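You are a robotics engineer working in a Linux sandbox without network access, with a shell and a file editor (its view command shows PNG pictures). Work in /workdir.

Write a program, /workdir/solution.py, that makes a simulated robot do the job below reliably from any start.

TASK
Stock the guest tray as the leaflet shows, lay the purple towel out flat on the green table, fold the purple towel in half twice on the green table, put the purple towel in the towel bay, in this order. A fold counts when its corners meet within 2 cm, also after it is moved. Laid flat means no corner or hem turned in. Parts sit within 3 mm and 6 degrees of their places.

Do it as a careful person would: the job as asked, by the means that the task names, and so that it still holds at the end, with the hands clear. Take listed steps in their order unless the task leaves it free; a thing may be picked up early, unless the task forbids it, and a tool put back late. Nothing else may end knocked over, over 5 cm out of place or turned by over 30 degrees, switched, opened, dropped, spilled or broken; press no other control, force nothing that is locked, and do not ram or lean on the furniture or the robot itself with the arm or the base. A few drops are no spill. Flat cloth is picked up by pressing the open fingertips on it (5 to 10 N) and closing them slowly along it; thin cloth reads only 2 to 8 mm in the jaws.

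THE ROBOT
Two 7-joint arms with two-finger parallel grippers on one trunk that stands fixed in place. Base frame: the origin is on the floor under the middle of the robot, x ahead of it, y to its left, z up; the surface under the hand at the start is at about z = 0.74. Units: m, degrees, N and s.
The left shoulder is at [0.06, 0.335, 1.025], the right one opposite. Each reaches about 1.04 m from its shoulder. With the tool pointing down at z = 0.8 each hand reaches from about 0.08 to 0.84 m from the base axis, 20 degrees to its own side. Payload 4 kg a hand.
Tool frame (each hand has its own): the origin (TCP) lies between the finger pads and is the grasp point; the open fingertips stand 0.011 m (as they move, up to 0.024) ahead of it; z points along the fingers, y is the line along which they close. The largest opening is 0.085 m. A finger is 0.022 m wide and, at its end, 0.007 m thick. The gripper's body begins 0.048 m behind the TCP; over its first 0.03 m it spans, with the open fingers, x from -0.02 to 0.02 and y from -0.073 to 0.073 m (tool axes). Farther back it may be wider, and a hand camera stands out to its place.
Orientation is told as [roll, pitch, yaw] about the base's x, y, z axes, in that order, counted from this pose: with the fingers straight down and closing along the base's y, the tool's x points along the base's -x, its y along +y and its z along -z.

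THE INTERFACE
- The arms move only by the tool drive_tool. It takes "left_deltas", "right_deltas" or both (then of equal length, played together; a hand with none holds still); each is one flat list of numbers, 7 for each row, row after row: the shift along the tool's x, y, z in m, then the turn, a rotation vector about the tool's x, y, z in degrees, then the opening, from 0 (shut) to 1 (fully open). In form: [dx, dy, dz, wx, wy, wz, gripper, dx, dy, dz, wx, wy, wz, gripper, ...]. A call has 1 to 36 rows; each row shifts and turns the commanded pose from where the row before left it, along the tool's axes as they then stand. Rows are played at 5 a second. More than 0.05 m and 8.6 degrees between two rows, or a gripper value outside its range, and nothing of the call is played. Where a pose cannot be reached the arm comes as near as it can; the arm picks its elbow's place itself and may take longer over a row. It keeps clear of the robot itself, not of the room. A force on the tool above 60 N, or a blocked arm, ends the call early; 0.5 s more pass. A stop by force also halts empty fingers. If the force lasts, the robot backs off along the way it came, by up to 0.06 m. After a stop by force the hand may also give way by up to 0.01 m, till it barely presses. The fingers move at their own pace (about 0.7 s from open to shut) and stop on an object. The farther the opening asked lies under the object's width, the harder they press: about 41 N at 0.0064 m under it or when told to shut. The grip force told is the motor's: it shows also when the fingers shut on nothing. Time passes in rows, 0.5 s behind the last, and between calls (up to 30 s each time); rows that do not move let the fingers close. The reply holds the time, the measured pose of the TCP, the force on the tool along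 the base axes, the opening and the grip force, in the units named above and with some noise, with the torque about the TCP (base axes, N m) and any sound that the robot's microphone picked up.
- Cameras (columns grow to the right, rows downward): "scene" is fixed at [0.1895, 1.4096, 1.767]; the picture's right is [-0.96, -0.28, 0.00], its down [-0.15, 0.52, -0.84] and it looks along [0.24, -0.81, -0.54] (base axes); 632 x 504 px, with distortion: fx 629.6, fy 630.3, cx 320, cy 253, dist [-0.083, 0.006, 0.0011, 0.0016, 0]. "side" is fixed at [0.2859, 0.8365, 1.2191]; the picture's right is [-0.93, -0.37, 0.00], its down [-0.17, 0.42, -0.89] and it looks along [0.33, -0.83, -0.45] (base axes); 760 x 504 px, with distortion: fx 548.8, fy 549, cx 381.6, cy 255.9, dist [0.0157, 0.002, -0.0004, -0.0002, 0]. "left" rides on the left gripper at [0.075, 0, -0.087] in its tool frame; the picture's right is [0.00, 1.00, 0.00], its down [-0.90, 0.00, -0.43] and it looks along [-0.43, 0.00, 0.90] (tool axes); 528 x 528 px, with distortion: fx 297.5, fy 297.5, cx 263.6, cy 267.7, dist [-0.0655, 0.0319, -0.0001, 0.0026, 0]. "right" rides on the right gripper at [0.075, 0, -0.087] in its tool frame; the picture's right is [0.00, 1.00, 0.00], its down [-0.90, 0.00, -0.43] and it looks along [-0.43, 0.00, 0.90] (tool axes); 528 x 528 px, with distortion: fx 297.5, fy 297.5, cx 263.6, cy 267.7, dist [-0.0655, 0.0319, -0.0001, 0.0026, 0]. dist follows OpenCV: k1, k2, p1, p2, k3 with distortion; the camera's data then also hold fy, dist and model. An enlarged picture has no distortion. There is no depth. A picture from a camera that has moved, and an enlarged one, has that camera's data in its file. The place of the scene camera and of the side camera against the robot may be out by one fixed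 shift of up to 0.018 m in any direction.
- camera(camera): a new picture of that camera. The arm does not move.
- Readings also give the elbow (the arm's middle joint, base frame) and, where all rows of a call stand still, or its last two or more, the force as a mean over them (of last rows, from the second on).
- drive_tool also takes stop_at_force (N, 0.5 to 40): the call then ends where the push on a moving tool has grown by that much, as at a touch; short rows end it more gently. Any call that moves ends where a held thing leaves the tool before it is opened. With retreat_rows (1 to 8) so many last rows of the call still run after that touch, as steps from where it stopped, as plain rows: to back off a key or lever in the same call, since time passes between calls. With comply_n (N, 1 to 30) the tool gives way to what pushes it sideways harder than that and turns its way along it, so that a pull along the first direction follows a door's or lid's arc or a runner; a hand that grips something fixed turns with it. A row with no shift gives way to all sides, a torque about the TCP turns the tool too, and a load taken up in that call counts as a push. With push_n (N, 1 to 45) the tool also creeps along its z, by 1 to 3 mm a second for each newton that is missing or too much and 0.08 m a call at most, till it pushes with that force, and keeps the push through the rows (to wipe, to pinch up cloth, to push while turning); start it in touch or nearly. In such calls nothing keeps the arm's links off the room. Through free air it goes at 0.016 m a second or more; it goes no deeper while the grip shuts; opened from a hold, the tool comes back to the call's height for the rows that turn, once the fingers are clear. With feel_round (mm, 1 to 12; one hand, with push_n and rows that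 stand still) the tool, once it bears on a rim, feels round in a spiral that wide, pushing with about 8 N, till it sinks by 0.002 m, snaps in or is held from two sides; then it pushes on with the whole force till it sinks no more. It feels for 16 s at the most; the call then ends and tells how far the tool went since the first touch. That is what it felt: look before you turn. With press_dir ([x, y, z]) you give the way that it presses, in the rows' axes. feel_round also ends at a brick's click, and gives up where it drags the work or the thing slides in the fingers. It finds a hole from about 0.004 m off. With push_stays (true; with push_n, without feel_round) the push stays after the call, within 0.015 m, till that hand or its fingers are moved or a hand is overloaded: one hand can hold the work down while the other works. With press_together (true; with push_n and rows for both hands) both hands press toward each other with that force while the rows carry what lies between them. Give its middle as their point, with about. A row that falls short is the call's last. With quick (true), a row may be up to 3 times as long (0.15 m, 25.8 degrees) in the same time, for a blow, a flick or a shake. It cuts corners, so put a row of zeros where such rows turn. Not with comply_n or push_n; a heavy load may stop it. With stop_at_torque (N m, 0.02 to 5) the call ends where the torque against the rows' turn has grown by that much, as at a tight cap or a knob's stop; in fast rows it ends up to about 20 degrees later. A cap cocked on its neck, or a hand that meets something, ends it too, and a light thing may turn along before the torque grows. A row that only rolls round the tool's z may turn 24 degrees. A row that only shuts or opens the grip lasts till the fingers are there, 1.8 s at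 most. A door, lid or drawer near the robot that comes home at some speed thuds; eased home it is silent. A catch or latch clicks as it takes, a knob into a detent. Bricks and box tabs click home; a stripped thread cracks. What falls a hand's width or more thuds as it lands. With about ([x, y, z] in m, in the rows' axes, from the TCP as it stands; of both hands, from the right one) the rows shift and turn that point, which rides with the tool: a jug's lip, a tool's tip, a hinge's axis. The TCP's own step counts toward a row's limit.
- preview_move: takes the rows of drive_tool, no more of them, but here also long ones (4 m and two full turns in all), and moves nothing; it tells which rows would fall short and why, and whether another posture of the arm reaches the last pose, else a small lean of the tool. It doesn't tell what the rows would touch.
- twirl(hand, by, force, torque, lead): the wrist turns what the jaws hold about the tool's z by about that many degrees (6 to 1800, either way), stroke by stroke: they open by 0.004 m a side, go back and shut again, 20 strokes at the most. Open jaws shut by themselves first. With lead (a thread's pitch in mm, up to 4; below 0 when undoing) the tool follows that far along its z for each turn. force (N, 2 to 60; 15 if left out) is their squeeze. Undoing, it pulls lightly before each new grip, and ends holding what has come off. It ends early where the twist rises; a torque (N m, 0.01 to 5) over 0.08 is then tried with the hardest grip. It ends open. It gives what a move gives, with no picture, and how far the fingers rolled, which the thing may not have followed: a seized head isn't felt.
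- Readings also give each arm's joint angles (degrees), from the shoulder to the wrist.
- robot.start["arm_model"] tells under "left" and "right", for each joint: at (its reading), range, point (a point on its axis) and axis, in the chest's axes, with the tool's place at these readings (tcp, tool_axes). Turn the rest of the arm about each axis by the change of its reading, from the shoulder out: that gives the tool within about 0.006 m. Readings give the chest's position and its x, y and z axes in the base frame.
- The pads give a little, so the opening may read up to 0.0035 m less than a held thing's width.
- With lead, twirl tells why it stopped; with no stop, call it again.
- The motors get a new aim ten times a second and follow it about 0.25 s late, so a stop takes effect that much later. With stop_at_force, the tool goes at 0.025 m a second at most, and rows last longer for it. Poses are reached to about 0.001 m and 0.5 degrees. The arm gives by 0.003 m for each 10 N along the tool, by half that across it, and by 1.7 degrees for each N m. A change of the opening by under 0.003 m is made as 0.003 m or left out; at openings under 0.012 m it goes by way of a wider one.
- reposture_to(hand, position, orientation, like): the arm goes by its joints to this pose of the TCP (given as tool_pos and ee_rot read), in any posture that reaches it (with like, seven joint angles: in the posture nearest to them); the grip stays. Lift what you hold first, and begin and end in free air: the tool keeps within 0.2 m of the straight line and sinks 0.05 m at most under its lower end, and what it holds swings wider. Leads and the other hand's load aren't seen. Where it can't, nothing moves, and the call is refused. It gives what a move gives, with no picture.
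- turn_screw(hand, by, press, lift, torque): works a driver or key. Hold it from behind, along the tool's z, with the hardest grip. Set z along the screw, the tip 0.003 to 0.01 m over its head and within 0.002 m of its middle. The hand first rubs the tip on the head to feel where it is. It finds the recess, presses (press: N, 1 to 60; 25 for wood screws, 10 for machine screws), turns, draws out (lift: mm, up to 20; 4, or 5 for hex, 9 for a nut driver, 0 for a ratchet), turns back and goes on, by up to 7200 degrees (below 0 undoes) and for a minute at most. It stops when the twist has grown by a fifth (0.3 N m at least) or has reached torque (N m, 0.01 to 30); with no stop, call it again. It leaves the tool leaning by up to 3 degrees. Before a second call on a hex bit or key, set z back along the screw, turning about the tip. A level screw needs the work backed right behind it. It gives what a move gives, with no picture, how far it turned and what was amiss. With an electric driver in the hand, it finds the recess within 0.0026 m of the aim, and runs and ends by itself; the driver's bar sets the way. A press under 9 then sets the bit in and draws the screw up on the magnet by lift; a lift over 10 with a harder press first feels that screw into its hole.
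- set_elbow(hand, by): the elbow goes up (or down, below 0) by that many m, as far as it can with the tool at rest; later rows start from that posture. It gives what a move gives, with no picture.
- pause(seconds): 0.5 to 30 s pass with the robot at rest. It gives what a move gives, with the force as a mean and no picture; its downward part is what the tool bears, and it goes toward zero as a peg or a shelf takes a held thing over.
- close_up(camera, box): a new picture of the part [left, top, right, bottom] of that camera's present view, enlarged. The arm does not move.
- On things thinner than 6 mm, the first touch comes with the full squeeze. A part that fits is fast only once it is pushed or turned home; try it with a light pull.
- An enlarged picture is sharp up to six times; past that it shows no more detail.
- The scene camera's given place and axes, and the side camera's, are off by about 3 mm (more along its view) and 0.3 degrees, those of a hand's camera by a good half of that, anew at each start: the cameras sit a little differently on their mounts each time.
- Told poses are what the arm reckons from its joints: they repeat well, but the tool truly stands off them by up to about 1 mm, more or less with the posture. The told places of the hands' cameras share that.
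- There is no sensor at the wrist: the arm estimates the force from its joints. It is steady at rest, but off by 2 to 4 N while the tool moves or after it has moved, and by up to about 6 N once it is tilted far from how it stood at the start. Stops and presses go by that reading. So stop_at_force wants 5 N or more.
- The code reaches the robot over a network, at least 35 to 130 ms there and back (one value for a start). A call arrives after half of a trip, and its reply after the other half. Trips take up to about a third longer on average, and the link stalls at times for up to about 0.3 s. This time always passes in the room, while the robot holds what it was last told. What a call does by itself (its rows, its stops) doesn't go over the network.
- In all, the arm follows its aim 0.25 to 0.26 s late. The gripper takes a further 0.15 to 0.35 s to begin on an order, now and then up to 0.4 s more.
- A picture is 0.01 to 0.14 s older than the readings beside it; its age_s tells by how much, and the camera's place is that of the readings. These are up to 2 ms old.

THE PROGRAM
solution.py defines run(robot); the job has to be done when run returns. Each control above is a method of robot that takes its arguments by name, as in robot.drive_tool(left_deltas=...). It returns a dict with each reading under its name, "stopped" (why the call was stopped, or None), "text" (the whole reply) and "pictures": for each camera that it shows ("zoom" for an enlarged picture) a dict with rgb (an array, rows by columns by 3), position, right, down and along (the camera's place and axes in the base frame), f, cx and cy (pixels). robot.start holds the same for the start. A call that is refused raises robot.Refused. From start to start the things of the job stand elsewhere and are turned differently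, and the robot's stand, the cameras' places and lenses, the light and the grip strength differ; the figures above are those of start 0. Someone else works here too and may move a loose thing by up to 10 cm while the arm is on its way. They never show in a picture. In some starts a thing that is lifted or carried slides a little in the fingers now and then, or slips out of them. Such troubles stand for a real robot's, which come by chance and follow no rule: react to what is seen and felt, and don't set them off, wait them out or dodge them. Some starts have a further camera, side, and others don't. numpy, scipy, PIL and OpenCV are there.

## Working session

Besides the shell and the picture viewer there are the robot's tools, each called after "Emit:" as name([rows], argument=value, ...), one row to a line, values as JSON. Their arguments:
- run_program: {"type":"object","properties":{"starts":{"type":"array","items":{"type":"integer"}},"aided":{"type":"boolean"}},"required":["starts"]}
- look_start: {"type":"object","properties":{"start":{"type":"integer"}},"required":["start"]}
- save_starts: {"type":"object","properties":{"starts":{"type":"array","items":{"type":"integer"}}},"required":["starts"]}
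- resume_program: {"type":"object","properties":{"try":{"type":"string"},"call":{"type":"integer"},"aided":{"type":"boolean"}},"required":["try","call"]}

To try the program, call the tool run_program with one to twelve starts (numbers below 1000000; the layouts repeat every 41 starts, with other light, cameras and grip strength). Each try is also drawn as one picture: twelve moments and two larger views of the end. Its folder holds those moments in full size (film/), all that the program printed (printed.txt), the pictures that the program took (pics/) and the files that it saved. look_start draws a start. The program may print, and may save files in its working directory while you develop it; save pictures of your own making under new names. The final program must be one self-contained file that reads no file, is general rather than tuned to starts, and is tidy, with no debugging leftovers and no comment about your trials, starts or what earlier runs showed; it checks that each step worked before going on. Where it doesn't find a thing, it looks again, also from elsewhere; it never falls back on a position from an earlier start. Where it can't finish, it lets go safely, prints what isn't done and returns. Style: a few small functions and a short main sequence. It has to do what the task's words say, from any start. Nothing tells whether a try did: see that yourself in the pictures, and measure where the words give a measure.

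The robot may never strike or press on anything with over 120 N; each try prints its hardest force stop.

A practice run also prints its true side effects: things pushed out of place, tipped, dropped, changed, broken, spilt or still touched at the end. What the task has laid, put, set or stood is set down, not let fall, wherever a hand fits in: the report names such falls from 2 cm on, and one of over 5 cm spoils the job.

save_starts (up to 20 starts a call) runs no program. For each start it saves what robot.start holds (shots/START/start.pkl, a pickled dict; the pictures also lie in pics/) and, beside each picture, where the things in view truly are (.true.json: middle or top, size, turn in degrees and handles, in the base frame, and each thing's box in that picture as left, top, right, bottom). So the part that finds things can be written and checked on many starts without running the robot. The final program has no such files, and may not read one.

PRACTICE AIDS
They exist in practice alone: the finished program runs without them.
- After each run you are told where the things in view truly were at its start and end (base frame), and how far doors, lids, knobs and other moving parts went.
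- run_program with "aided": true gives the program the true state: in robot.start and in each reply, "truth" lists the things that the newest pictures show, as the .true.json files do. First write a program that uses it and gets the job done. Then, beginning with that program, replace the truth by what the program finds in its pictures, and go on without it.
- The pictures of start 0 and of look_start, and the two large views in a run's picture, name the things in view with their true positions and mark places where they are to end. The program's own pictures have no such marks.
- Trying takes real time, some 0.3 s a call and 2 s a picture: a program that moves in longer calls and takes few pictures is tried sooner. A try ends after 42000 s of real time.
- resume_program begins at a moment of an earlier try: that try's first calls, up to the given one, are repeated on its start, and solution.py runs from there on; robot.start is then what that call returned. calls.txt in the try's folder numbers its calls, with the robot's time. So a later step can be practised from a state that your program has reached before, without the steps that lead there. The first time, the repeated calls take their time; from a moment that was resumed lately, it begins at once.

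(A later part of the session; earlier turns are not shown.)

View /workdir/view/a.png

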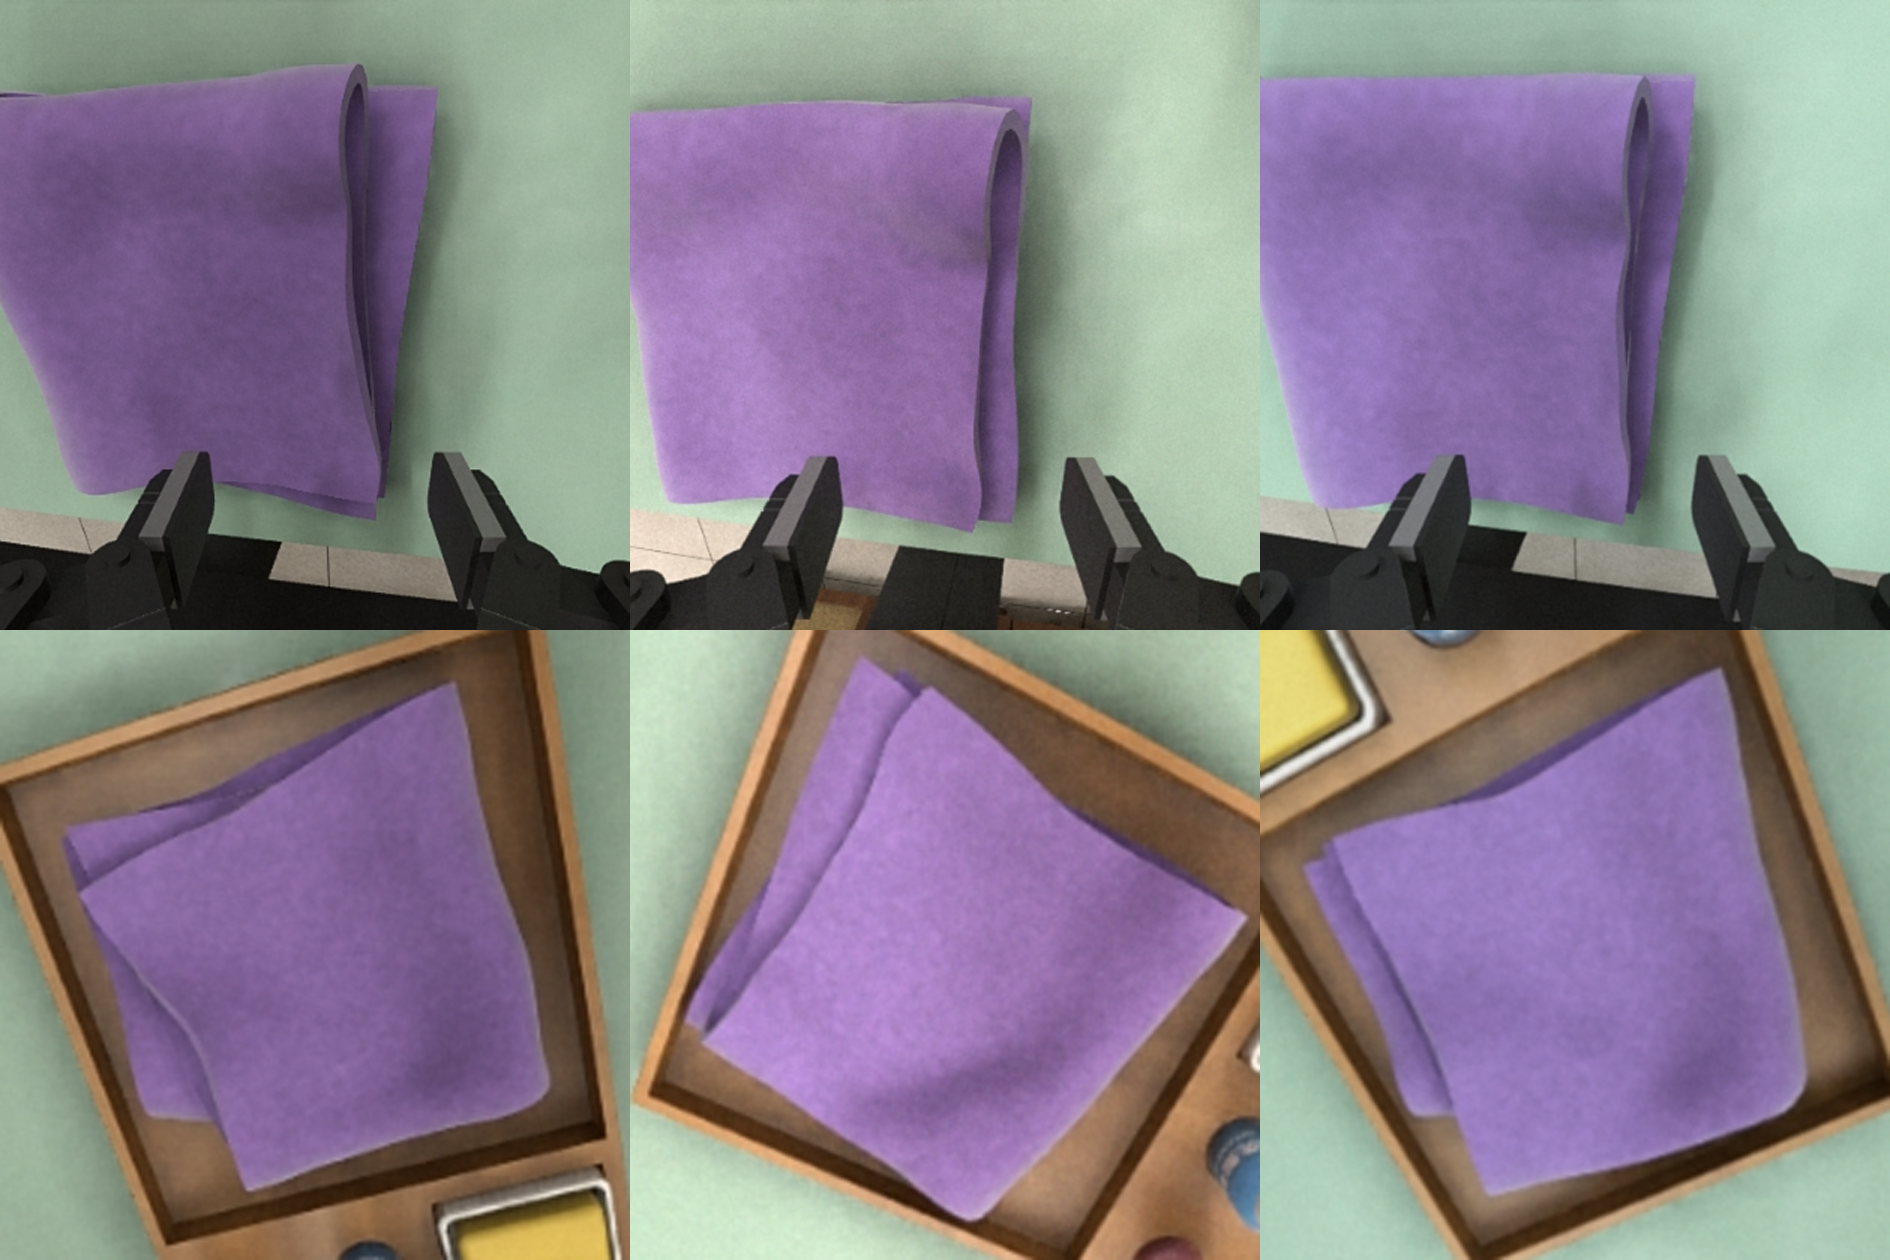

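```bash
cd /workdir/dev; for f in e53.py e53b.py e54.py e55.py e56.py e57.py e60.py e61.py e69.py rp.py zc.py pw.py y_trial_old.py; do echo "## $f"; cut -c1-420 $f; done
```

```text
## e53.py
from sub import *
func('d_vision.py','label_spin','''
def label_aspect(frame, view):
    """How many degrees round the bottle it is from its label to the camera."""
    return angle_between(flat(view.position - frame[:3, 3]), -frame[:3, 1])


def label_spin(shape, frame, views):
    """By how many degrees a bottle has spun from this pose; None if its lettering is not to be seen about there."""
    spins = np.arange(-12, 13)
    facing = [view for view in views if label_aspect(frame, view) < 65]
    correlations = np.array([label_fit(shape, frame, view)[1][spins] for view in facing])
    if facing: note('label spin', spins[correlations.sum(0).argmax()], np.round(correlations.max(1), 2), [round(label_aspect(frame, view)) for view in views])  #dev
    return spins[correlations.sum(0).argmax()] if facing and correlations.max() > 0.5 else None
''')
s=open('../src/d_vision.py').read()
a='''def label_aspect(frame, view):
    """How many degrees round the bottle it is from its label to the camera."""
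    return angle_between(flat(view.position - frame[:3, 3]), -frame[:3, 1])


'''
i=s.rindex(a); open('../src/d_vision.py','w').write(s[:i]+s[i+len(a):])

sub('g_parts.py','''    travel(scene, hand, within_reach(hand, moved(hand.aim, 0.07 * toward_shoulder * sideways + 0.04 * Z))).play()
''','''    with suppress(Trouble):
        travel(scene, hand, within_reach(hand, moved(hand.aim, 0.07 * toward_shoulder * sideways + 0.04 * Z))).play()
''')
sub('g_parts.py','''    floor = TABLE + (BOARD.size[2] if scene.board.covers(middle) else 0)
    rolls = (0, 90) if shape.symmetry and lies(frame) else (0,)
    levels = [resting(shape, levelled(frame[:3, :3] @ turn(Z, roll)), middle, floor) for roll in rolls]
''','''    floor = floor_under(scene, part, middle)
    rolls = (0, 90) if shape.symmetry and lies(frame) else (0,)
    levels = [resting(shape, levelled(frame[:3, :3] @ turn(Z, roll)), middle, floor) for roll in rolls]
''')
sub('g_parts.py','''def close_look(scene, hand, part, tool, opening):
    """Hover at a pose and fit the part from there. One that rests on the table or board is fitted as just that."""
''','''def floor_under(scene, part, point):
    """The height of what the part stands on there: its seat, the board or the table."""
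    seat = scene.seat(part)[:3, 3]
    if part.depth > DEEP and np.linalg.norm(flat(point - seat)) < 0.012:
        return seat[2]
    return TABLE + (BOARD.size[2] if scene.board.covers(point) else 0)


def close_look(scene, hand, part, tool, opening):
    """Hover at a pose and fit the part from there. One that rests level on a floor is fitted as just that."""
''')
sub('g_parts.py','deep = part.depth > 0.01\n','deep = part.depth > DEEP\n')
sub('g_parts.py','''CORNER_FIRST = [''','''DEEP = 0.01  # a seat this deep holds its part upright
CORNER_FIRST = [''')
sub('g_parts.py','''def look_in_hand(hand, view):
    """Find how the held part sits in the jaws: where it was, unless it has clearly slid. Tells whether it was found."""
''','''def look_in_hand(hand, view, doubt=0.08):
    """Find how the held part sits in the jaws: as before, unless it has slid beyond doubt. Tells whether it was found."""
''')
sub('g_parts.py','if slid_score > score + 0.08 + 0.008 * angle_between(slid_frame[:3, 2], frame[:3, 2]):','if slid_score > score + doubt * (1 + angle_between(slid_frame[:3, 2], frame[:3, 2]) / 10):')
sub('g_parts.py','''def sight_seat(scene, hand):''','''def sight_seat(scene, hand, doubt=0.08):''')
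sub('g_parts.py','''    found = look_in_hand(hand, view.without(part for part in scene.parts if part.seated and part.shape is hand.load.shape))
''','''    twins = [part for part in scene.parts if part.seated and part.shape is hand.load.shape]
    found = look_in_hand(hand, view.without(twins), doubt)
''')
func('g_parts.py','corner_first','''
def corner_first(scene, hand, home, attempt):
    """Lean a box over its slot, and queue the rest: a corner dips in, slides into the slot's corner, and the box is righted.

    After a failed attempt the depth of the dip is felt for. Tells how much higher than expected it was found.
    """
    part, planner = hand.load, Planner(scene, hand.load)
    ways = []
    for side in (X + Y, X - Y, Y - X, -X - Y):
        corner, mouth = side * part.shape.size / 2, home @ hand.held @ pose(Z * part.depth)
        boxes = [mouth @ pose(corner + (side * out + Z * up) / 1000, turn(np.cross(Z, side), lean)) @ pose(-corner)
                 for out, up, lean in CORNER_FIRST]
        way = [box @ inverse(hand.held) for box in boxes]
        ways.append((planner.cost(hand, way[2], hand.reading('width'), 0), way))
    ways = [way for cost, way in sorted(ways, key=by_score) if np.isfinite(cost)]
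    note('   corners', len(ways))  #dev
    if not ways:
        hand.go(moved(home, Z * (part.depth + 0.003)), stride=0.012).play()
        return 0
    first, *rest = ways[attempt % len(ways)]
    hand.go(first, stride=0.012).play()
    error = lower(hand, rest[0], 5) + 0.001 if attempt else 0
    if attempt: note('   felt', round(error * 1000, 1), hand.reading('force'))  #dev
    for tool in rest:
        hand.go(moved(tool, Z * error), stride=0.01)
    return error
''')
sub('g_parts.py','''    for attempt, nudge in enumerate(NUDGES):
''','''    for attempt, nudge in enumerate(NUDGES[:5] if part.shape is BOX else NUDGES):
''')
sub('g_parts.py','''        sight_seat(scene, hand)
        home = over(-part.depth, nudge)
        if part.shape is BOX:
            corner_first(scene, hand, home, attempt)
''','''        sight_seat(scene, hand, 0.03 if attempt and part.shape is BOX else 0.08)
        if part.shape is BOX and attempt == 0 and DEV.get('boxerr'): e = DEV['boxerr'].pop(0); DEV['boxerr'].append(e); hand.held = inverse(hand.aim) @ moved(hand.aim @ hand.held, Z * e); note('INJECT height', e)  #dev
        home = over(-part.depth, nudge)
        if part.shape is BOX:
            home = moved(home, Z * corner_first(scene, hand, home, attempt))
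''')
## e53b.py
from sub import *
func('h_towel.py','laying','''
def laying(pinch, outline, tips, outward, last_lean, last_across=0):
    """The poses that lay the hanging towel down till the fingertips are over a point, and what their leans cost."""
    hanging = (pinch.edge - outline.edge(pinch.edge, -pinch.outward)) @ pinch.outward - pinch.flap
    stations = [(-hanging, hanging + 0.05, 10, 0, 1), (-hanging, hanging + 0.02, 10, 0, 1), (-0.03, 0.045, 10, last_across, 1), (0, 0.025, last_lean, last_across, 5)]
    yaw, way, cost = heading(outward) + 90 * pinch.sense, [], 0
    pull = outward + np.cross(outward, Z) * VAR['sweep'] * VAR['offset'] / hanging
    for ahead, height, outward_lean, side_lean, weight in stations:
        for awkwardness, along, across in EXTRA_LEANS:
            lean = (outward_lean + along) * np.cross(Z, outward) + (side_lean + across) * outward
            tool = backed(tool_pose(tips + pull * ahead + Z * height, yaw, lean), tip_ahead(0))
            if pinch.hand.reaches(tool):
                break
        way.append(tool)
        cost += weight * awkwardness
    return way, cost
''')
sub('h_towel.py',"outline.middle + 0.015 * outline.outward(NEAR)","outline.middle + VAR['offset'] * outline.outward(NEAR)")
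sub('h_towel.py',"Pinch(hand, edge, outward, sense, 0.07, 4)","Pinch(hand, edge, outward, sense, VAR['bite'], 4)")
sub('h_towel.py',"laid[:3, 0], -20)","laid[:3, 0], VAR['lean'], VAR['across'])")
sub('h_towel.py',"""    if lies_in_bay(scene):
        return
    outline""","""    if VAR.get('plan'): trial(scene)  #dev
    if lies_in_bay(scene):
        return
    outline""")
sub('g_parts.py',"""        if part.shape is BOX and attempt == 0 and DEV.get('boxerr'): e = DEV['boxerr'].pop(0); DEV['boxerr'].append(e); hand.held = inverse(hand.aim) @ moved(hand.aim @ hand.held, Z * e); note('INJECT height', e)  #dev
        home = over(-part.depth, nudge)
""","""        home = over(-part.depth, nudge)
        if part.shape is BOX and VAR.get('boxerr'): e = VAR['boxerr'][part.seat[0] > 50]; home = moved(home, Z * e); note('INJECT height', e)  #dev
""")
open('../src/y_trial.py','w').write('''def true_corners():  #dev
    return mm([t for t in DEV.get('truth') or [] if t['name'] == 'purple towel' and 'own_corners' in t][0]['own_corners'])  #dev
def trial(scene):  #dev
    hand = scene.arms.right; base = dict(VAR); plan = VAR['plan']; base['plan'] = VAR['plan'] = []  #dev
    for i, name in enumerate(plan):  #dev
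        VAR.clear(); VAR.update(base); VAR.update(base['kinds'][name])  #dev
        if i == len(plan) - 1: return note('BAYKIND', name)  #dev
        outline = look_at_towel(scene, 4); before = true_corners()  #dev
        if not outline.measures(SIDE / 2, SIDE / 2, 0.06): return  #dev
        outward = right = unit(np.mean(outline.ends(RIGHT), axis=0) - np.mean(outline.ends(LEFT), axis=0))  #dev
        edge = outline.edge(outline.middle + VAR['offset'] * outline.outward(NEAR), outward); obstacles = Obstacles(scene)  #dev
        pinch = max([Pinch(hand, edge, outward, sense, VAR['bite'], 4) for sense in (1, -1)], key=lambda p: ease(obstacles, p, [p.start]))  #dev
        park(scene, hand.other)  #dev
        take(scene, [pinch]); pinched = true_corners(); width = hand.reading('width')  #dev
        tips = pinch.edge - pinch.outward * pinch.flap  #dev
        for tool in laying(pinch, outline, tips, outward, 10)[0][::-1]: hand.go(tool, stride=0.018)  #dev
        for tool in laying(pinch, outline, tips + 0.003 * outward, outward, VAR['lean'], VAR['across'])[0][1:]: hand.go(tool, stride=0.015)  #dev
        hand.play(); laid = true_corners(); tnote('in')  #dev
        let_go(scene, [hand], ((0.032 - hand.reading('width') / 2) * outward + 0.005 * Z, 0.06))  #dev
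        note('REP', repr((name, np.round(right[:2], 3).tolist(), before, pinched, laid, true_corners(), round(width, 4))))  #dev
''')
from mkvar import *
kinds=dict(a=dict(offset=0.026,bite=0.064,lean=-25,across=0),b=dict(offset=0.034,bite=0.06,lean=-33,across=0),c=dict(offset=0.026,bite=0.064,lean=-25,across=14),d=dict(offset=0.036,bite=0.06,lean=-27,across=16))
mk(dict(TOWEL,only=('towel','toothbrush'),own=('in',),attempts=4),dict(offset=0.015,bite=0.07,lean=-20,across=0,sweep=0.6,kinds=kinds),
   {7:dict(plan=list('aaaa'),boxerr=(0.0045,-0.004)),30:dict(plan=list('bbbb'),boxerr=(-0.004,0.0045)),34:dict(plan=list('cccc'),boxerr=(0,0.006)),36:dict(plan=list('dddd'),boxerr=(0,0.003)),
    4:dict(plan=list('cabd'),boxerr=(0.003,0)),8:dict(plan=list('dbac')),12:dict(plan=list('acdb'))})
## e54.py
from sub import *
sub('g_parts.py',"    error = lower(hand, rest[0], 5) + 0.001 if attempt else 0\n    if attempt: note(","    error = lower(hand, rest[0], 5) + 0.001\n    note(")
sub('g_parts.py',"    After a failed attempt the depth of the dip is felt for. Tells how much higher than expected it was found.","    The depth of the dip is felt for. Tells how much higher than expected it was found.")
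func('h_towel.py','laying','''
def laying(pinch, outline, tips, outward, lifting=False):
    """The poses that lay the hanging towel down till the fingertips are over a point, and what their leans cost."""
    hanging = (pinch.edge - outline.edge(pinch.edge, -pinch.outward)) @ pinch.outward - pinch.flap
    first, last = (0, [(-0.03, 0, 0.045, 10, 0), (0, 0, 0.025, 10, 0)]) if lifting else (VAR['first'], VAR['last'])
    stations = [(-hanging, first, hanging + 0.05, 10, 0), (-hanging, first, hanging + 0.02, 10, 0), *last]
    yaw, way, cost = heading(outward) + 90 * pinch.sense, [], 0
    for ahead, aside, height, outward_lean, side_lean in stations:
        for awkwardness, along, across in EXTRA_LEANS:
            lean = (outward_lean + along) * np.cross(Z, outward) + (side_lean + across) * outward
            tool = backed(tool_pose(tips + outward * ahead + np.cross(Z, outward) * aside + Z * height, yaw, lean), tip_ahead(0))
            if pinch.hand.reaches(tool):
                break
        way.append(tool)
        cost += (5 if outward_lean < 0 else 1) * awkwardness
    return way, cost
''')
sub('h_towel.py',"laid[:3, 0], VAR['lean'], VAR['across'])","laid[:3, 0])")
sub('h_towel.py',"pinch.outward, 10)[0][::-1]","pinch.outward, True)[0][::-1]")
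sub('y_trial.py',"outward, 10)[0][::-1]","outward, True)[0][::-1]")
sub('y_trial.py',"outward, VAR['lean'], VAR['across'])[0][1:]","outward)[0][1:]")
sub('h_towel.py',"- FLAP + 0.006) - onward","- FLAP + 0.008) - onward")
from mkvar import *
kinds=dict(e=dict(first=0.025,last=[(-0.03,0.025,0.045,10,0),(-0.005,0.025,0.025,-25,0),(0,0,0.025,-25,0)]),
 f=dict(first=0.025,last=[(-0.03,0.025,0.045,10,0),(-0.015,0.025,0.03,0,0),(-0.005,0,0.03,0,0),(0,0,0.025,-25,0)]),
 g=dict(first=0.02,last=[(-0.03,0.02,0.045,10,0),(-0.005,0.02,0.018,-25,0),(0,-0.018,0.018,-25,0),(0,0,0.025,-25,0)]),
 h=dict(offset=0.018,first=0.02,last=[(-0.03,0.02,0.045,10,0),(-0.005,0.02,0.025,-25,0),(0,0,0.025,-25,0)]),
 i=dict(first=0.025,last=[(-0.03,0.025,0.045,10,-15),(-0.01,0.025,0.03,-20,-15),(0,0,0.025,-25,-10)]))
mk(dict(TOWEL,own=('in',),attempts=1),dict(offset=0.025,bite=0.064,kinds=kinds,**kinds['e']),
   {0:dict(plan=list('ee')),5:dict(plan=list('ff')),2:dict(plan=list('gg')),21:dict(plan=list('hh')),14:dict(plan=list('ii')),38:dict(plan=list('ge')),32:dict(plan=list('eh'))})
## e55.py
from mkvar import *
kinds=dict(e=dict(first=0.025,last=[(-0.03,0.025,0.045,10,0),(-0.005,0.025,0.025,-25,0),(0,0,0.025,-25,0)]),
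 j=dict(first=0.015,last=[(-0.03,0.015,0.045,10,0),(-0.005,0.015,0.025,-25,0),(0,-0.01,0.025,-25,0)]),
 g=dict(first=0.015,last=[(-0.03,0.015,0.045,10,0),(-0.005,0.015,0.02,-25,0),(0,-0.02,0.02,-25,0),(0,-0.005,0.025,-25,0)]),
 h=dict(offset=0.02,first=0.015,last=[(-0.03,0.015,0.045,10,0),(-0.005,0.015,0.025,-25,0),(0,-0.008,0.025,-25,0)]))
mk(dict(TOWEL,own=('in',),attempts=1),dict(offset=0.025,bite=0.064,kinds=kinds,**kinds['e']),
   {1:dict(plan=list('j')),6:dict(plan=list('j')),9:dict(plan=list('h')),16:dict(plan=list('h')),17:dict(plan=list('g')),18:dict(plan=list('g')),19:dict(plan=list('e'))})
## e56.py
from sub import *
func('h_towel.py','laying','''
def laying(pinch, outline, tips, outward, ending):
    """The poses that lay the hanging towel down till the fingertips are over a point, and what their leans cost."""
    hanging = (pinch.edge - outline.edge(pinch.edge, -pinch.outward)) @ pinch.outward - pinch.flap
    stations = [(-hanging, ending[0][1], hanging + clearance, 10) for clearance in (0.05, 0.02)] + ending
    sideways, yaw, way, cost = np.cross(Z, outward), heading(outward) + 90 * pinch.sense, [], 0
    for ahead, aside, height, lean in stations:
        at = tips + outward * ahead + sideways * aside + Z * height
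        for awkwardness, along, across in EXTRA_LEANS:
            tool = backed(tool_pose(at, yaw, (lean + along) * sideways + across * outward), tip_ahead(0))
            if pinch.hand.reaches(tool):
                break
        way.append(tool)
        cost += (5 if lean < 0 else 1) * awkwardness
    return way, cost
''')
sub('h_towel.py',"PACKET = Shape(","""# The last stations of the fingertips that lay the folded towel down: ahead, aside, height, and the hand's lean.
# Leaning back over the towel lifts the lowest corners, so that they fall with the others; the pull aside smooths it.
STRAIGHT = [(-0.03, 0, 0.045, 10), (0, 0, 0.025, 10)]
SMOOTHING = [(-0.03, 0.018, 0.045, 10), (-0.005, 0.018, 0.025, -25), (0, -0.005, 0.025, -25)]
PACKET = Shape(""")
sub('h_towel.py','''    """The best hold on the folded towel's open end, the way it then points in the bay, and the poses that lay it there.

    At the last the hand leans back over the towel, which lifts the lowest corners so that they fall with the others.
    """''','''    """The best hold on the folded towel's open end, the way it then points in the bay, and the poses that lay it there."""''')
sub('h_towel.py',"VAR['offset']","0.024")
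sub('h_towel.py',"VAR['bite']","0.064")
sub('h_towel.py',"laid[:3, 0])\n        turning","laid[:3, 0], SMOOTHING)\n        turning")
sub('h_towel.py',"pinch.outward, True)[0][::-1]","pinch.outward, STRAIGHT)[0][::-1]")
sub('h_towel.py',"    if VAR.get('plan'): trial(scene)  #dev\n","")
## e57.py
from sub import *
sub('g_parts.py',"""        if 0.0015 < above < 0.7 * part.depth:
            above = lower(hand, home, 11)""","""        if 0.0015 < above < 0.7 * part.depth and part.deep:
            above = lower(hand, home, 11)""")
sub('g_parts.py',"if above < 0.45 * part.depth:","if above < (0.45 * part.depth if part.deep else 0.0014):")
sub('g_parts.py',"DEEP = 0.01  # a seat this deep holds its part upright\n","")
sub('g_parts.py',"if part.depth > DEEP and","if part.deep and")
sub('g_parts.py',"""    deep = part.depth > DEEP
    shape, cocked = part.shape.bare(above=part.depth * deep), 1 if deep else 4""","""    shape, cocked = part.shape.bare(above=part.depth * part.deep), 1 if part.deep else 4""")
sub('g_parts.py',"((0, 1) if deep else","((0, 1) if part.deep else")
sub('g_parts.py',"if rival[0] > score + 0.06:","if rival[0] > score + (0.06 if part.deep else 0.025):")
sub('e_scene.py',"    def missed(self, why):",'''    @property
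    def deep(self):
        """Whether its seat holds it upright; in a shallow one it can lie cocked."""
        return self.depth > 0.01

    def missed(self, why):''')
## e60.py
from mkvar import *
E=[(0,-0.03,0.018,0.045,10),(1,-0.005,0.018,0.025,-25),(1,0,-0.005,0.025,-25)]
A=[(0,-0.055,0.018,0.095,10),(1,-0.025,0.018,0.06,10),(1,-0.005,0.018,0.025,-25),(1,0,-0.005,0.025,-25)]
kinds=dict(b=dict(),d=dict(land=0.025),a=dict(land=0.01,ending=A),o=dict(land=0.015,offset=0.036,bite=0.06))
P={0:'bdao',5:'daob',2:'aobd',21:'obda',14:'dbao',38:'adob',32:'oadb'}
mk(dict(TOWEL,attempts=1),dict(offset=0.024,bite=0.064,land=0,ending=E,kinds=kinds,stop=True),{s:dict(plan=list(p+p[0]),film=s in(0,5)) for s,p in P.items()})
## e61.py
from sub import *
func('h_towel.py','draw_out','''
def draw_out(scene, outline, side, lift):
    """Take the near or far hem with both hands and draw the towel out over the table, if need be after lifting it clear."""
    spot, insets = flat_spot(scene), (0.02, 0.02) if lift else (0.06, 0.016)
    pinches = hem_pinches(scene, outline, side, insets, BITE if lift else 0.047)
    take(scene, pinches)
    span = min(distance(pinches[0].edge, pinches[1].edge) + 0.01, SIDE - sum(insets) - 0.004)
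    outward, hanging = spot[:3, 0] * (1 if side == FAR else -1), SIDE - BITE

    def carry(onward, height, stride):
        middle = spot[:3, 3] + outward * (onward - SIDE / 2) + spot[:3, 1] * (insets[1] - insets[0]) / 2 + Z * height
        tools = [pinch.tool(middle + spot[:3, 1] * pinch.hand.side * span / 2, outward, 90 * max(height - 0.03, 0))
                 for pinch in pinches]
        together({pinch.hand: within_reach(pinch.hand, tool) for pinch, tool in zip(pinches, tools)}, stride)

    together({pinch.hand: moved(pinch.hand.aim, 0.02 * Z) for pinch in pinches}, 0.01)
    if lift:
        carry(SIDE / 2 + (outline.middle - spot[:3, 3]) @ outward, hanging + 0.03, 0.025)
        carry(-0.015, hanging + 0.03, 0.025)
        carry(-0.015, hanging + 0.01, 0.025)
        carry(hanging - 0.025, 0.03, 0.02)
    carry(hanging, 0.03, 0.012)
    carry(hanging, 0.015, 0.012)
    scene.arms.play()
    tnote('laid')  #dev
    let_go(scene, scene.arms.hands, (0 * Z, 0.05))
''')
func('h_towel.py','lay_flat','''
def lay_flat(scene):
    """Draw the towel out till it lies flat, and tell its outline. A pleat left at one hem falls out when the other is taken."""
    for attempt, side in enumerate((NEAR, NEAR, FAR, NEAR, FAR, None)):
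        outline = look_at_towel(scene, 1)
        if outline.measures(SIDE, SIDE, 0.018):
            return outline
        if side:
            draw_out(scene, outline, side, lift=attempt > 0)
    raise Trouble('the towel does not lie flat')
''')
## e69.py
from mkvar import *
M=[(-0.055,-0.018,0.045,10),(-0.005,-0.018,0.025,-25),(0,0.005,0.025,-25)]
L=[(-0.045,0,0.045,10),(0,0,0.025,-25)]
S=[(-0.045,0,0.045,10),(0,0,0.025,5)]
kinds=dict(m=dict(ending=M),l=dict(ending=L),s=dict(ending=S),c=dict(ending=L,offset=0.005),o=dict(ending=L,offset=0.04,bite=0.06))
P={0:'lsmc',5:'mlos',2:'socl',21:'olsm',14:'clmo',38:'lmso',32:'sclm'}
mk(dict(TOWEL,attempts=1),dict(offset=0.024,bite=0.064,kinds=kinds,stop=True),{s:dict(plan=list(p),film=s in(0,5)) for s,p in P.items()})
## rp.py
# repeats of the stow on the table: change of A,B,D relative to C (near, open end)
from tx import *
import collections
K=collections.defaultdict(list); verbose='-v' in sys.argv
for run in [a for a in sys.argv[1:] if a[0]!='-']:
  for d in sorted(glob.glob(f'/workdir/runs/{run}_start*')):
    for i,l in enumerate(re.findall(r'REP (.*)',open(d+'/log.txt').read())):
        name,o,b,p,la,a,w=eval(l); o=np.array(o); b,p,la,a=[np.array(x,float) for x in (b,p,la,a)]
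        K[name].append((d.split('/')[-1].replace('_start','_')+'.%d'%i,rel(b,o),rel(a,o),a[:,2]-740,w,rel(p,o),rel(la,o)))
for name,v in sorted(K.items()):
    ch=np.array([x[2]-x[1] for x in v]); c=ch-ch.mean(1,keepdims=True); dev=c-c.mean(0)
    print('##',name,len(v),'mean',s(ch.mean(0)),'| sd of corners near',np.round(np.sqrt((dev**2).sum(0)/max(len(v)-1,1))[:,0],1),'out',np.round(np.sqrt((dev**2).sum(0)/max(len(v)-1,1))[:,1],1),'rms %.1f'%np.sqrt((c**2).mean()))
    if verbose:
        for x in v: print('  ',x[0].ljust(9),s(x[1]),'| change',s(x[2]-x[1]),'| z',np.int32(x[3]).tolist(),'w%2d'%(x[4]*1000),'[%2d>%2d]'%(worst(x[1])[1],worst(x[2])[1]))
## zc.py
# far open corner of the packet, from the right camera only, rectified at z=+15mm, 10 mm grid
import sys,pickle; sys.path.insert(0,'/workdir/dev')
from common import *
ims=[]
for f in sys.argv[1:]:
    w=pickle.load(open(f,'rb')); rgb,pos,M,_=w['views'][-1]; c=w['towel']
    g=c+np.arange(0.12,-0.12,-0.0006)[:,None,None]*[1,0,0]+np.arange(0.0,-0.12,-0.0006)[:,None]*[0,1,0]+[0,0,0.015]
    p=(g-pos)@M.T; im=cv2.remap(rgb,np.float32(p[...,:2]/p[...,2:]),None,cv2.INTER_CUBIC); im=np.uint8(np.clip((im-20.)*2,0,255))
    for k in range(0,400,33): im[k,-12:]=255
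    cv2.putText(im,f.split('start')[1][:-4],(3,14),0,0.5,(255,0,0),2); ims.append(im)
sheet(ims,7,'/workdir/view/a.png')
## pw.py
# stow pinch width against what the layers did
import sys,re,glob,numpy as np
sys.path.insert(0,'/workdir/dev')
from tx import *
rows=[]
for run in sys.argv[1:]:
  for d in sorted(glob.glob(f'/workdir/runs/{run}_start*')):
    T=open(d+'/log.txt').read()
    for m in re.findall(r'REP (\(.*\)) #',T):
        name,o,before,pinched,laid,after,w=eval(m); o=np.array(o)
        b,a=rel(np.array(before,float),o),rel(np.array(after,float),o)
        rows.append((w,d.split('/')[-1].replace('start','')+name,'',b[:,1],a[:,1],np.array(pinched)[:,2]-740))
    try: r=one(d)
    except Exception as e: continue
    if 'bay' not in r or 'fold' not in r: continue
    T,ev=events(d); i=[k for k,e in enumerate(ev) if e[0]=='lifted']
    if not i: continue
    p=ev[i[-1]-1]; w=float(re.findall(r"', ([0-9.]+)",p[2])[0]); g=re.findall(r"G([0-9.]+)",p[2])[0]; w2=re.findall(r"TOWEL in \(([0-9.]+)",T)
    rows.append((w,r['name'],'G%s in %s'%(g,w2 and w2[-1]),r['fold'][:,1],r['bay'][:,1],p[1][:,2]-740))
for w,n,g,b,a,z in sorted(rows,key=lambda r:r[0]): print('%.4f'%w,n.ljust(9),g.ljust(18),'before ABD',np.int32(b[[0,1,3]]),'change',np.int32((a-b)[[0,1,3]]),'z',np.int32(z))
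## y_trial_old.py
def true_corners():  #dev
    return mm([t for t in DEV.get('truth') or [] if t['name'] == 'purple towel' and 'own_corners' in t][0]['own_corners'])  #dev
def trial(scene):  #dev
    hand = scene.arms.right; base = dict(VAR); plan = VAR['plan']; base['plan'] = VAR['plan'] = []  #dev
    for i, name in enumerate(plan):  #dev
        VAR.clear(); VAR.update(base); VAR.update(base['kinds'][name])  #dev
        if i == len(plan) - 1: return note('BAYKIND', name)  #dev
        outline = look_at_towel(scene, 4); before = true_corners()  #dev
        if not outline.measures(SIDE / 2, SIDE / 2, 0.06): return  #dev
        outward = right = unit(np.mean(outline.ends(RIGHT), axis=0) - np.mean(outline.ends(LEFT), axis=0))  #dev
        edge = outline.edge(outline.middle + VAR['offset'] * outline.outward(NEAR), outward); obstacles = Obstacles(scene)  #dev
        pinch = max([Pinch(hand, edge, outward, sense, VAR['bite'], 4) for sense in (1, -1)], key=lambda p: ease(obstacles, p, [p.start]))  #dev
        park(scene, hand.other)  #dev
        take(scene, [pinch]); pinched = true_corners(); width = hand.reading('width')  #dev
        tips = pinch.edge - pinch.outward * pinch.flap  #dev
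        for tool in laying(pinch, outline, tips, outward, True)[0][::-1]: hand.go(tool, stride=0.018)  #dev
        for tool in laying(pinch, outline, tips + 0.003 * outward, outward)[0][1:]: hand.go(tool, stride=0.015)  #dev
        hand.play(); laid = true_corners(); tnote('in')  #dev
        let_go(scene, [hand], ((0.032 - hand.reading('width') / 2) * outward + 0.005 * Z, 0.06))  #dev
        note('REP', repr((name, np.round(right[:2], 3).tolist(), before, pinched, laid, true_corners(), round(width, 4))))  #dev
```

```bash
cd /workdir/dev; for r in 048 049 053 054 060 063 064 065 066; do echo "=== $r"; sed -i "s/r'REP (.\*)'/r'REP (\\\\(.*\\\\))'/" rp.py; python3 rp.py $r 2>&1 | tail -9 | cut -c1-170; done; python3 rp.py 060 -v | cut -c1-150
```

```text
=== 048
## base 5 mean  -1, 13  -1, 13   1, 18 | sd of corners near [7.7 3.5 7.7 7.1] out [4.9 7.  6.4 6. ] rms 7.5
## diag 5 mean  -4, 10  -1, 12  -7, 10 | sd of corners near [3.1 2.4 8.9 4.3] out [ 6.9  7.4 20.2  6. ] rms 9.0
## far 4 mean   6, -4  15, -6  -1, -1 | sd of corners near [ 8.7  4.6 11.7  5.8] out [ 6.9 10.9  9.7  8.4] rms 8.9
## hem 5 mean   9, -6  12, -7  12, -6 | sd of corners near [3.1 8.8 8.5 4. ] out [1.6 2.9 5.  1.5] rms 6.1
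## near 5 mean  -2, -1   0, -3  -2,  0 | sd of corners near [1.3 1.1 1.8 1.5] out [1.4 1.3 1.1 1.1] rms 1.6
## small 5 mean   0,  6   2,  8  -5,  5 | sd of corners near [ 3.5  5.6 14.3 11.4] out [5.1 5.4 5.5 5.1] rms 7.6
## tilt 5 mean  -2, -5   0, -8  -3,  1 | sd of corners near [2.3 3.  5.9 1.9] out [3.2 4.3 8.  1.8] rms 4.7
## wig 4 mean   6, 11  -1,  9   3, 19 | sd of corners near [8.8 8.1 6.4 8.8] out [4.2 7.6 7.9 9.7] rms 8.5
=== 049
## N30 3 mean  -4,  6  -3,  4  -3,  4 | sd of corners near [3.7 2.3 6.  1.5] out [0.8 3.8 3.1 1.6] rms 3.2
## N42 4 mean  -5, -1  -4,  0  -9,  1 | sd of corners near [ 1.5  5.9  5.8 10.3] out [2.8 4.  4.7 4.5] rms 5.3
## N50t 1 mean   9,  1  11,  3   9,  0 | sd of corners near [0. 0. 0. 0.] out [0. 0. 0. 0.] rms 3.1
## R28 2 mean   7,-10   9,-12   6, -4 | sd of corners near [4.1 2.3 7.9 1.5] out [1.5 2.2 7.2 3.5] rms 5.2
## R42s 1 mean  -3, -9  -3, -9  -3, -6 | sd of corners near [0. 0. 0. 0.] out [0. 0. 0. 0.] rms 2.9
## R50t 2 mean   1, -1   1,  1   1,  3 | sd of corners near [2.3 0.7 1.8 0.2] out [1.2 4.6 4.  1.7] rms 2.1
=== 053
## a 6 mean   3, -5   4, -6   3,  0 | sd of corners near [1.4 0.6 2.6 1.3] out [2.  3.  4.  1.6] rms 3.1
## b 5 mean   2, -4   2, -6  -2,  3 | sd of corners near [1.9 3.1 2.3 2.6] out [1.7 1.2 1.5 0.2] rms 3.3
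## c 5 mean   2, -3   4, -4   1,  2 | sd of corners near [2.  1.4 1.2 1.7] out [1.3 1.3 1.6 1.8] rms 2.4
## d 5 mean   7, -9   9,-10   5, -3 | sd of corners near [1.9 3.6 2.1 2.6] out [1.8 3.4 4.4 1.6] rms 4.4
=== 054
## e 2 mean  -2, -4  -2, -3  -2,  4 | sd of corners near [0.7 0.  0.7 1.3] out [2.3 1.6 4.  0.2] rms 2.5
## f 1 mean   0, -7   1,-10  -2,  4 | sd of corners near [0. 0. 0. 0.] out [0. 0. 0. 0.] rms 4.0
## g 2 mean  -3, -8  -2, -7  -3,  7 | sd of corners near [1.1 1.8 2.5 0.4] out [1.1 2.5 2.5 1. ] rms 4.7
## h 1 mean  -1, -1  -2, -4  -1,  5 | sd of corners near [0. 0. 0. 0.] out [0. 0. 0. 0.] rms 2.3
## i 1 mean  -6, -3  -2, -7  -4,  7 | sd of corners near [0. 0. 0. 0.] out [0. 0. 0. 0.] rms 3.9
=== 060
## a 7 mean  -2, -3  -1, -6  -2,  2 | sd of corners near [1.4 1.9 1.  1.7] out [2.5 2.8 3.5 2.2] rms 3.1
## b 7 mean   3,-10   2,-12   3, -3 | sd of corners near [1.6 2.3 2.8 2.3] out [2.9 4.1 5.6 3. ] rms 4.8
## d 7 mean   0, -2   1, -4   1,  3 | sd of corners near [1.4 1.3 1.2 1.6] out [1.3 3.1 3.4 1.2] rms 2.4
## o 8 mean   0, -4   1, -8   0,  1 | sd of corners near [2.  1.3 1.3 1.5] out [2.3 1.7 3.  2. ] rms 3.1
=== 063
=== 064
=== 065
=== 066
## a 7 mean  -2, -3  -1, -6  -2,  2 | sd of corners near [1.4 1.9 1.  1.7] out [2.5 2.8 3.5 2.2] rms 3.1
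   060_0.2     5, -1  -2, -4   2,  7 | change   2, -9   1,-11  -2,  1 | z [14, 21, 3, 9] w12 [12>23]
   060_2.0     4,  5  -3, -3   4, -4 | change  -3,  4  -3,  1   0,  6 | z [12, 23, 3, 9] w12 [10>13]
   060_2.4    -6,  9  -4,-13  -4, 14 | change  -2, -2  -5, -5  -2,  3 | z [14, 22, 3, 5] w14 [26>34]
   060_21.3   18,-12  21,-25   9,  1 | change  -2,-11   0,-18  -1, -1 | z [12, 19, 3, 9] w12 [33>47]
   060_32.1    8,  5   3, -1   2,  6 | change  -2,  2   1, -4  -1,  3 | z [12, 24, 3, 7] w11 [ 9>14]
   060_38.0    5,  6  -3,  0   4, -2 | change  -2, -2  -3, -2  -5,  7 | z [14, 24, 3, 8] w12 [10>10]
   060_5.1     4,  9  -8, 13  -1, 12 | change  -3, -1   1, -6  -4, -2 | z [11, 19, 3, 7] w13 [15>11]
## b 7 mean   3,-10   2,-12   3, -3 | sd of corners near [1.6 2.3 2.8 2.3] out [2.9 4.1 5.6 3. ] rms 4.8
   060_0.0     7,  8  -2,  4   6,  2 | change  -1, -7  -1, -7  -3,  2 | z [14, 21, 3, 8] w12 [10> 9]
   060_0.4     8,-10   1,-18   1, 10 | change  -3, -5  -2, -7   0, -1 | z [13, 23, 3, 8] w12 [28>35]
   060_2.2    -4,  7  -6,-10   0,  6 | change   0,  2  -1,  0  -1,  5 | z [13, 22, 3, 6] w12 [17>21]
   060_21.1    8, -4   8,-10   4, -2 | change   6,-11   8,-15   2,  0 | z [13, 20, 3, 8] w12 [12>29]
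   060_32.3    2,  5   9,-14  -1,  7 | change   5, -9  -1,-11   7,-10 | z [14, 21, 3, 8] w13 [23>26]
   060_38.3    2,  4  -1,-10   2,  8 | change   7,-25   6,-30   5,-10 | z [13, 25, 3, 9] w12 [17>39]
   060_5.3    -1,  7  -6,  3  -7, 12 | change   6,-12   7,-18   8, -6 | z [14, 21, 3, 9] w13 [13>21]
## d 7 mean   0, -2   1, -4   1,  3 | sd of corners near [1.4 1.3 1.2 1.6] out [1.3 3.1 3.4 1.2] rms 2.4
   060_0.1     6,  1  -3, -3   3,  4 | change  -1, -3   0, -1   0,  3 | z [14, 21, 3, 9] w13 [ 9>12]
   060_2.3    -5,  9  -5,-10  -2, 11 | change   1,  1  -1, -1   1,  4 | z [13, 22, 3, 5] w13 [21>26]
   060_21.2   17,-12  20,-21   6, -1 | change   0, -1   0, -5   3,  2 | z [12, 20, 3, 9] w12 [29>33]
   060_32.2    4,  8   5, -4  -1,  9 | change  -2, -4   3,-11   0, -2 | z [13, 21, 3, 8] w12 [14>23]
   060_38.1    2,  4  -6, -3  -2,  5 | change   3, -2   3,  0   2,  2 | z [13, 24, 3, 8] w12 [10> 9]
   060_5.0     5,  4  -6,  9   5,  2 | change   0,  4   0,  5  -4, 10 | z [12, 18, 3, 8] w11 [13>15]
   060_5.4     5, -5   2,-15   1,  6 | change   2, -8   3,-13   4, -1 | z [14, 22, 3, 10] w12 [21>32]
## o 8 mean   0, -4   1, -8   0,  1 | sd of corners near [2.  1.3 1.3 1.5] out [2.3 1.7 3.  2. ] rms 3.1
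   060_0.3     8,-10   0,-15   0,  8 | change   0,  0   1, -3   2,  2 | z [12, 23, 3, 7] w12 [23>28]
   060_2.1     1,  9  -6, -2   4,  2 | change  -5, -2   1, -8  -4,  4 | z [14, 23, 3, 8] w12 [13>17]
   060_21.0    6,  9   7,  2   3,  1 | change   1,-13   0,-12   1, -3 | z [13, 20, 3, 8] w12 [10>12]
   060_21.4   18,-21  25,-41   8,  1 | change   3, -7   3,-12   3, -5 | z [15, 20, 3, 6] w11 [47>59]
   060_32.0    4,  8   0,  3   1, -1 | change   4, -3   3, -4   1,  7 | z [13, 23, 3, 8] w11 [ 9> 9]
   060_32.4    7, -3  14,-22   6, -1 | change   2, -9   0,-14   0, -2 | z [13, 21, 3, 8] w11 [26>38]
   060_38.2    5,  4  -2, -3  -2,  7 | change  -3,  0   2, -7   3,  1 | z [14, 25, 3, 8] w12 [ 9>17]
   060_5.2     1,  8  -7,  7  -5, 10 | change  -2, -1   2, -4  -2,  2 | z [11, 20, 3, 5] w12 [11>13]
```

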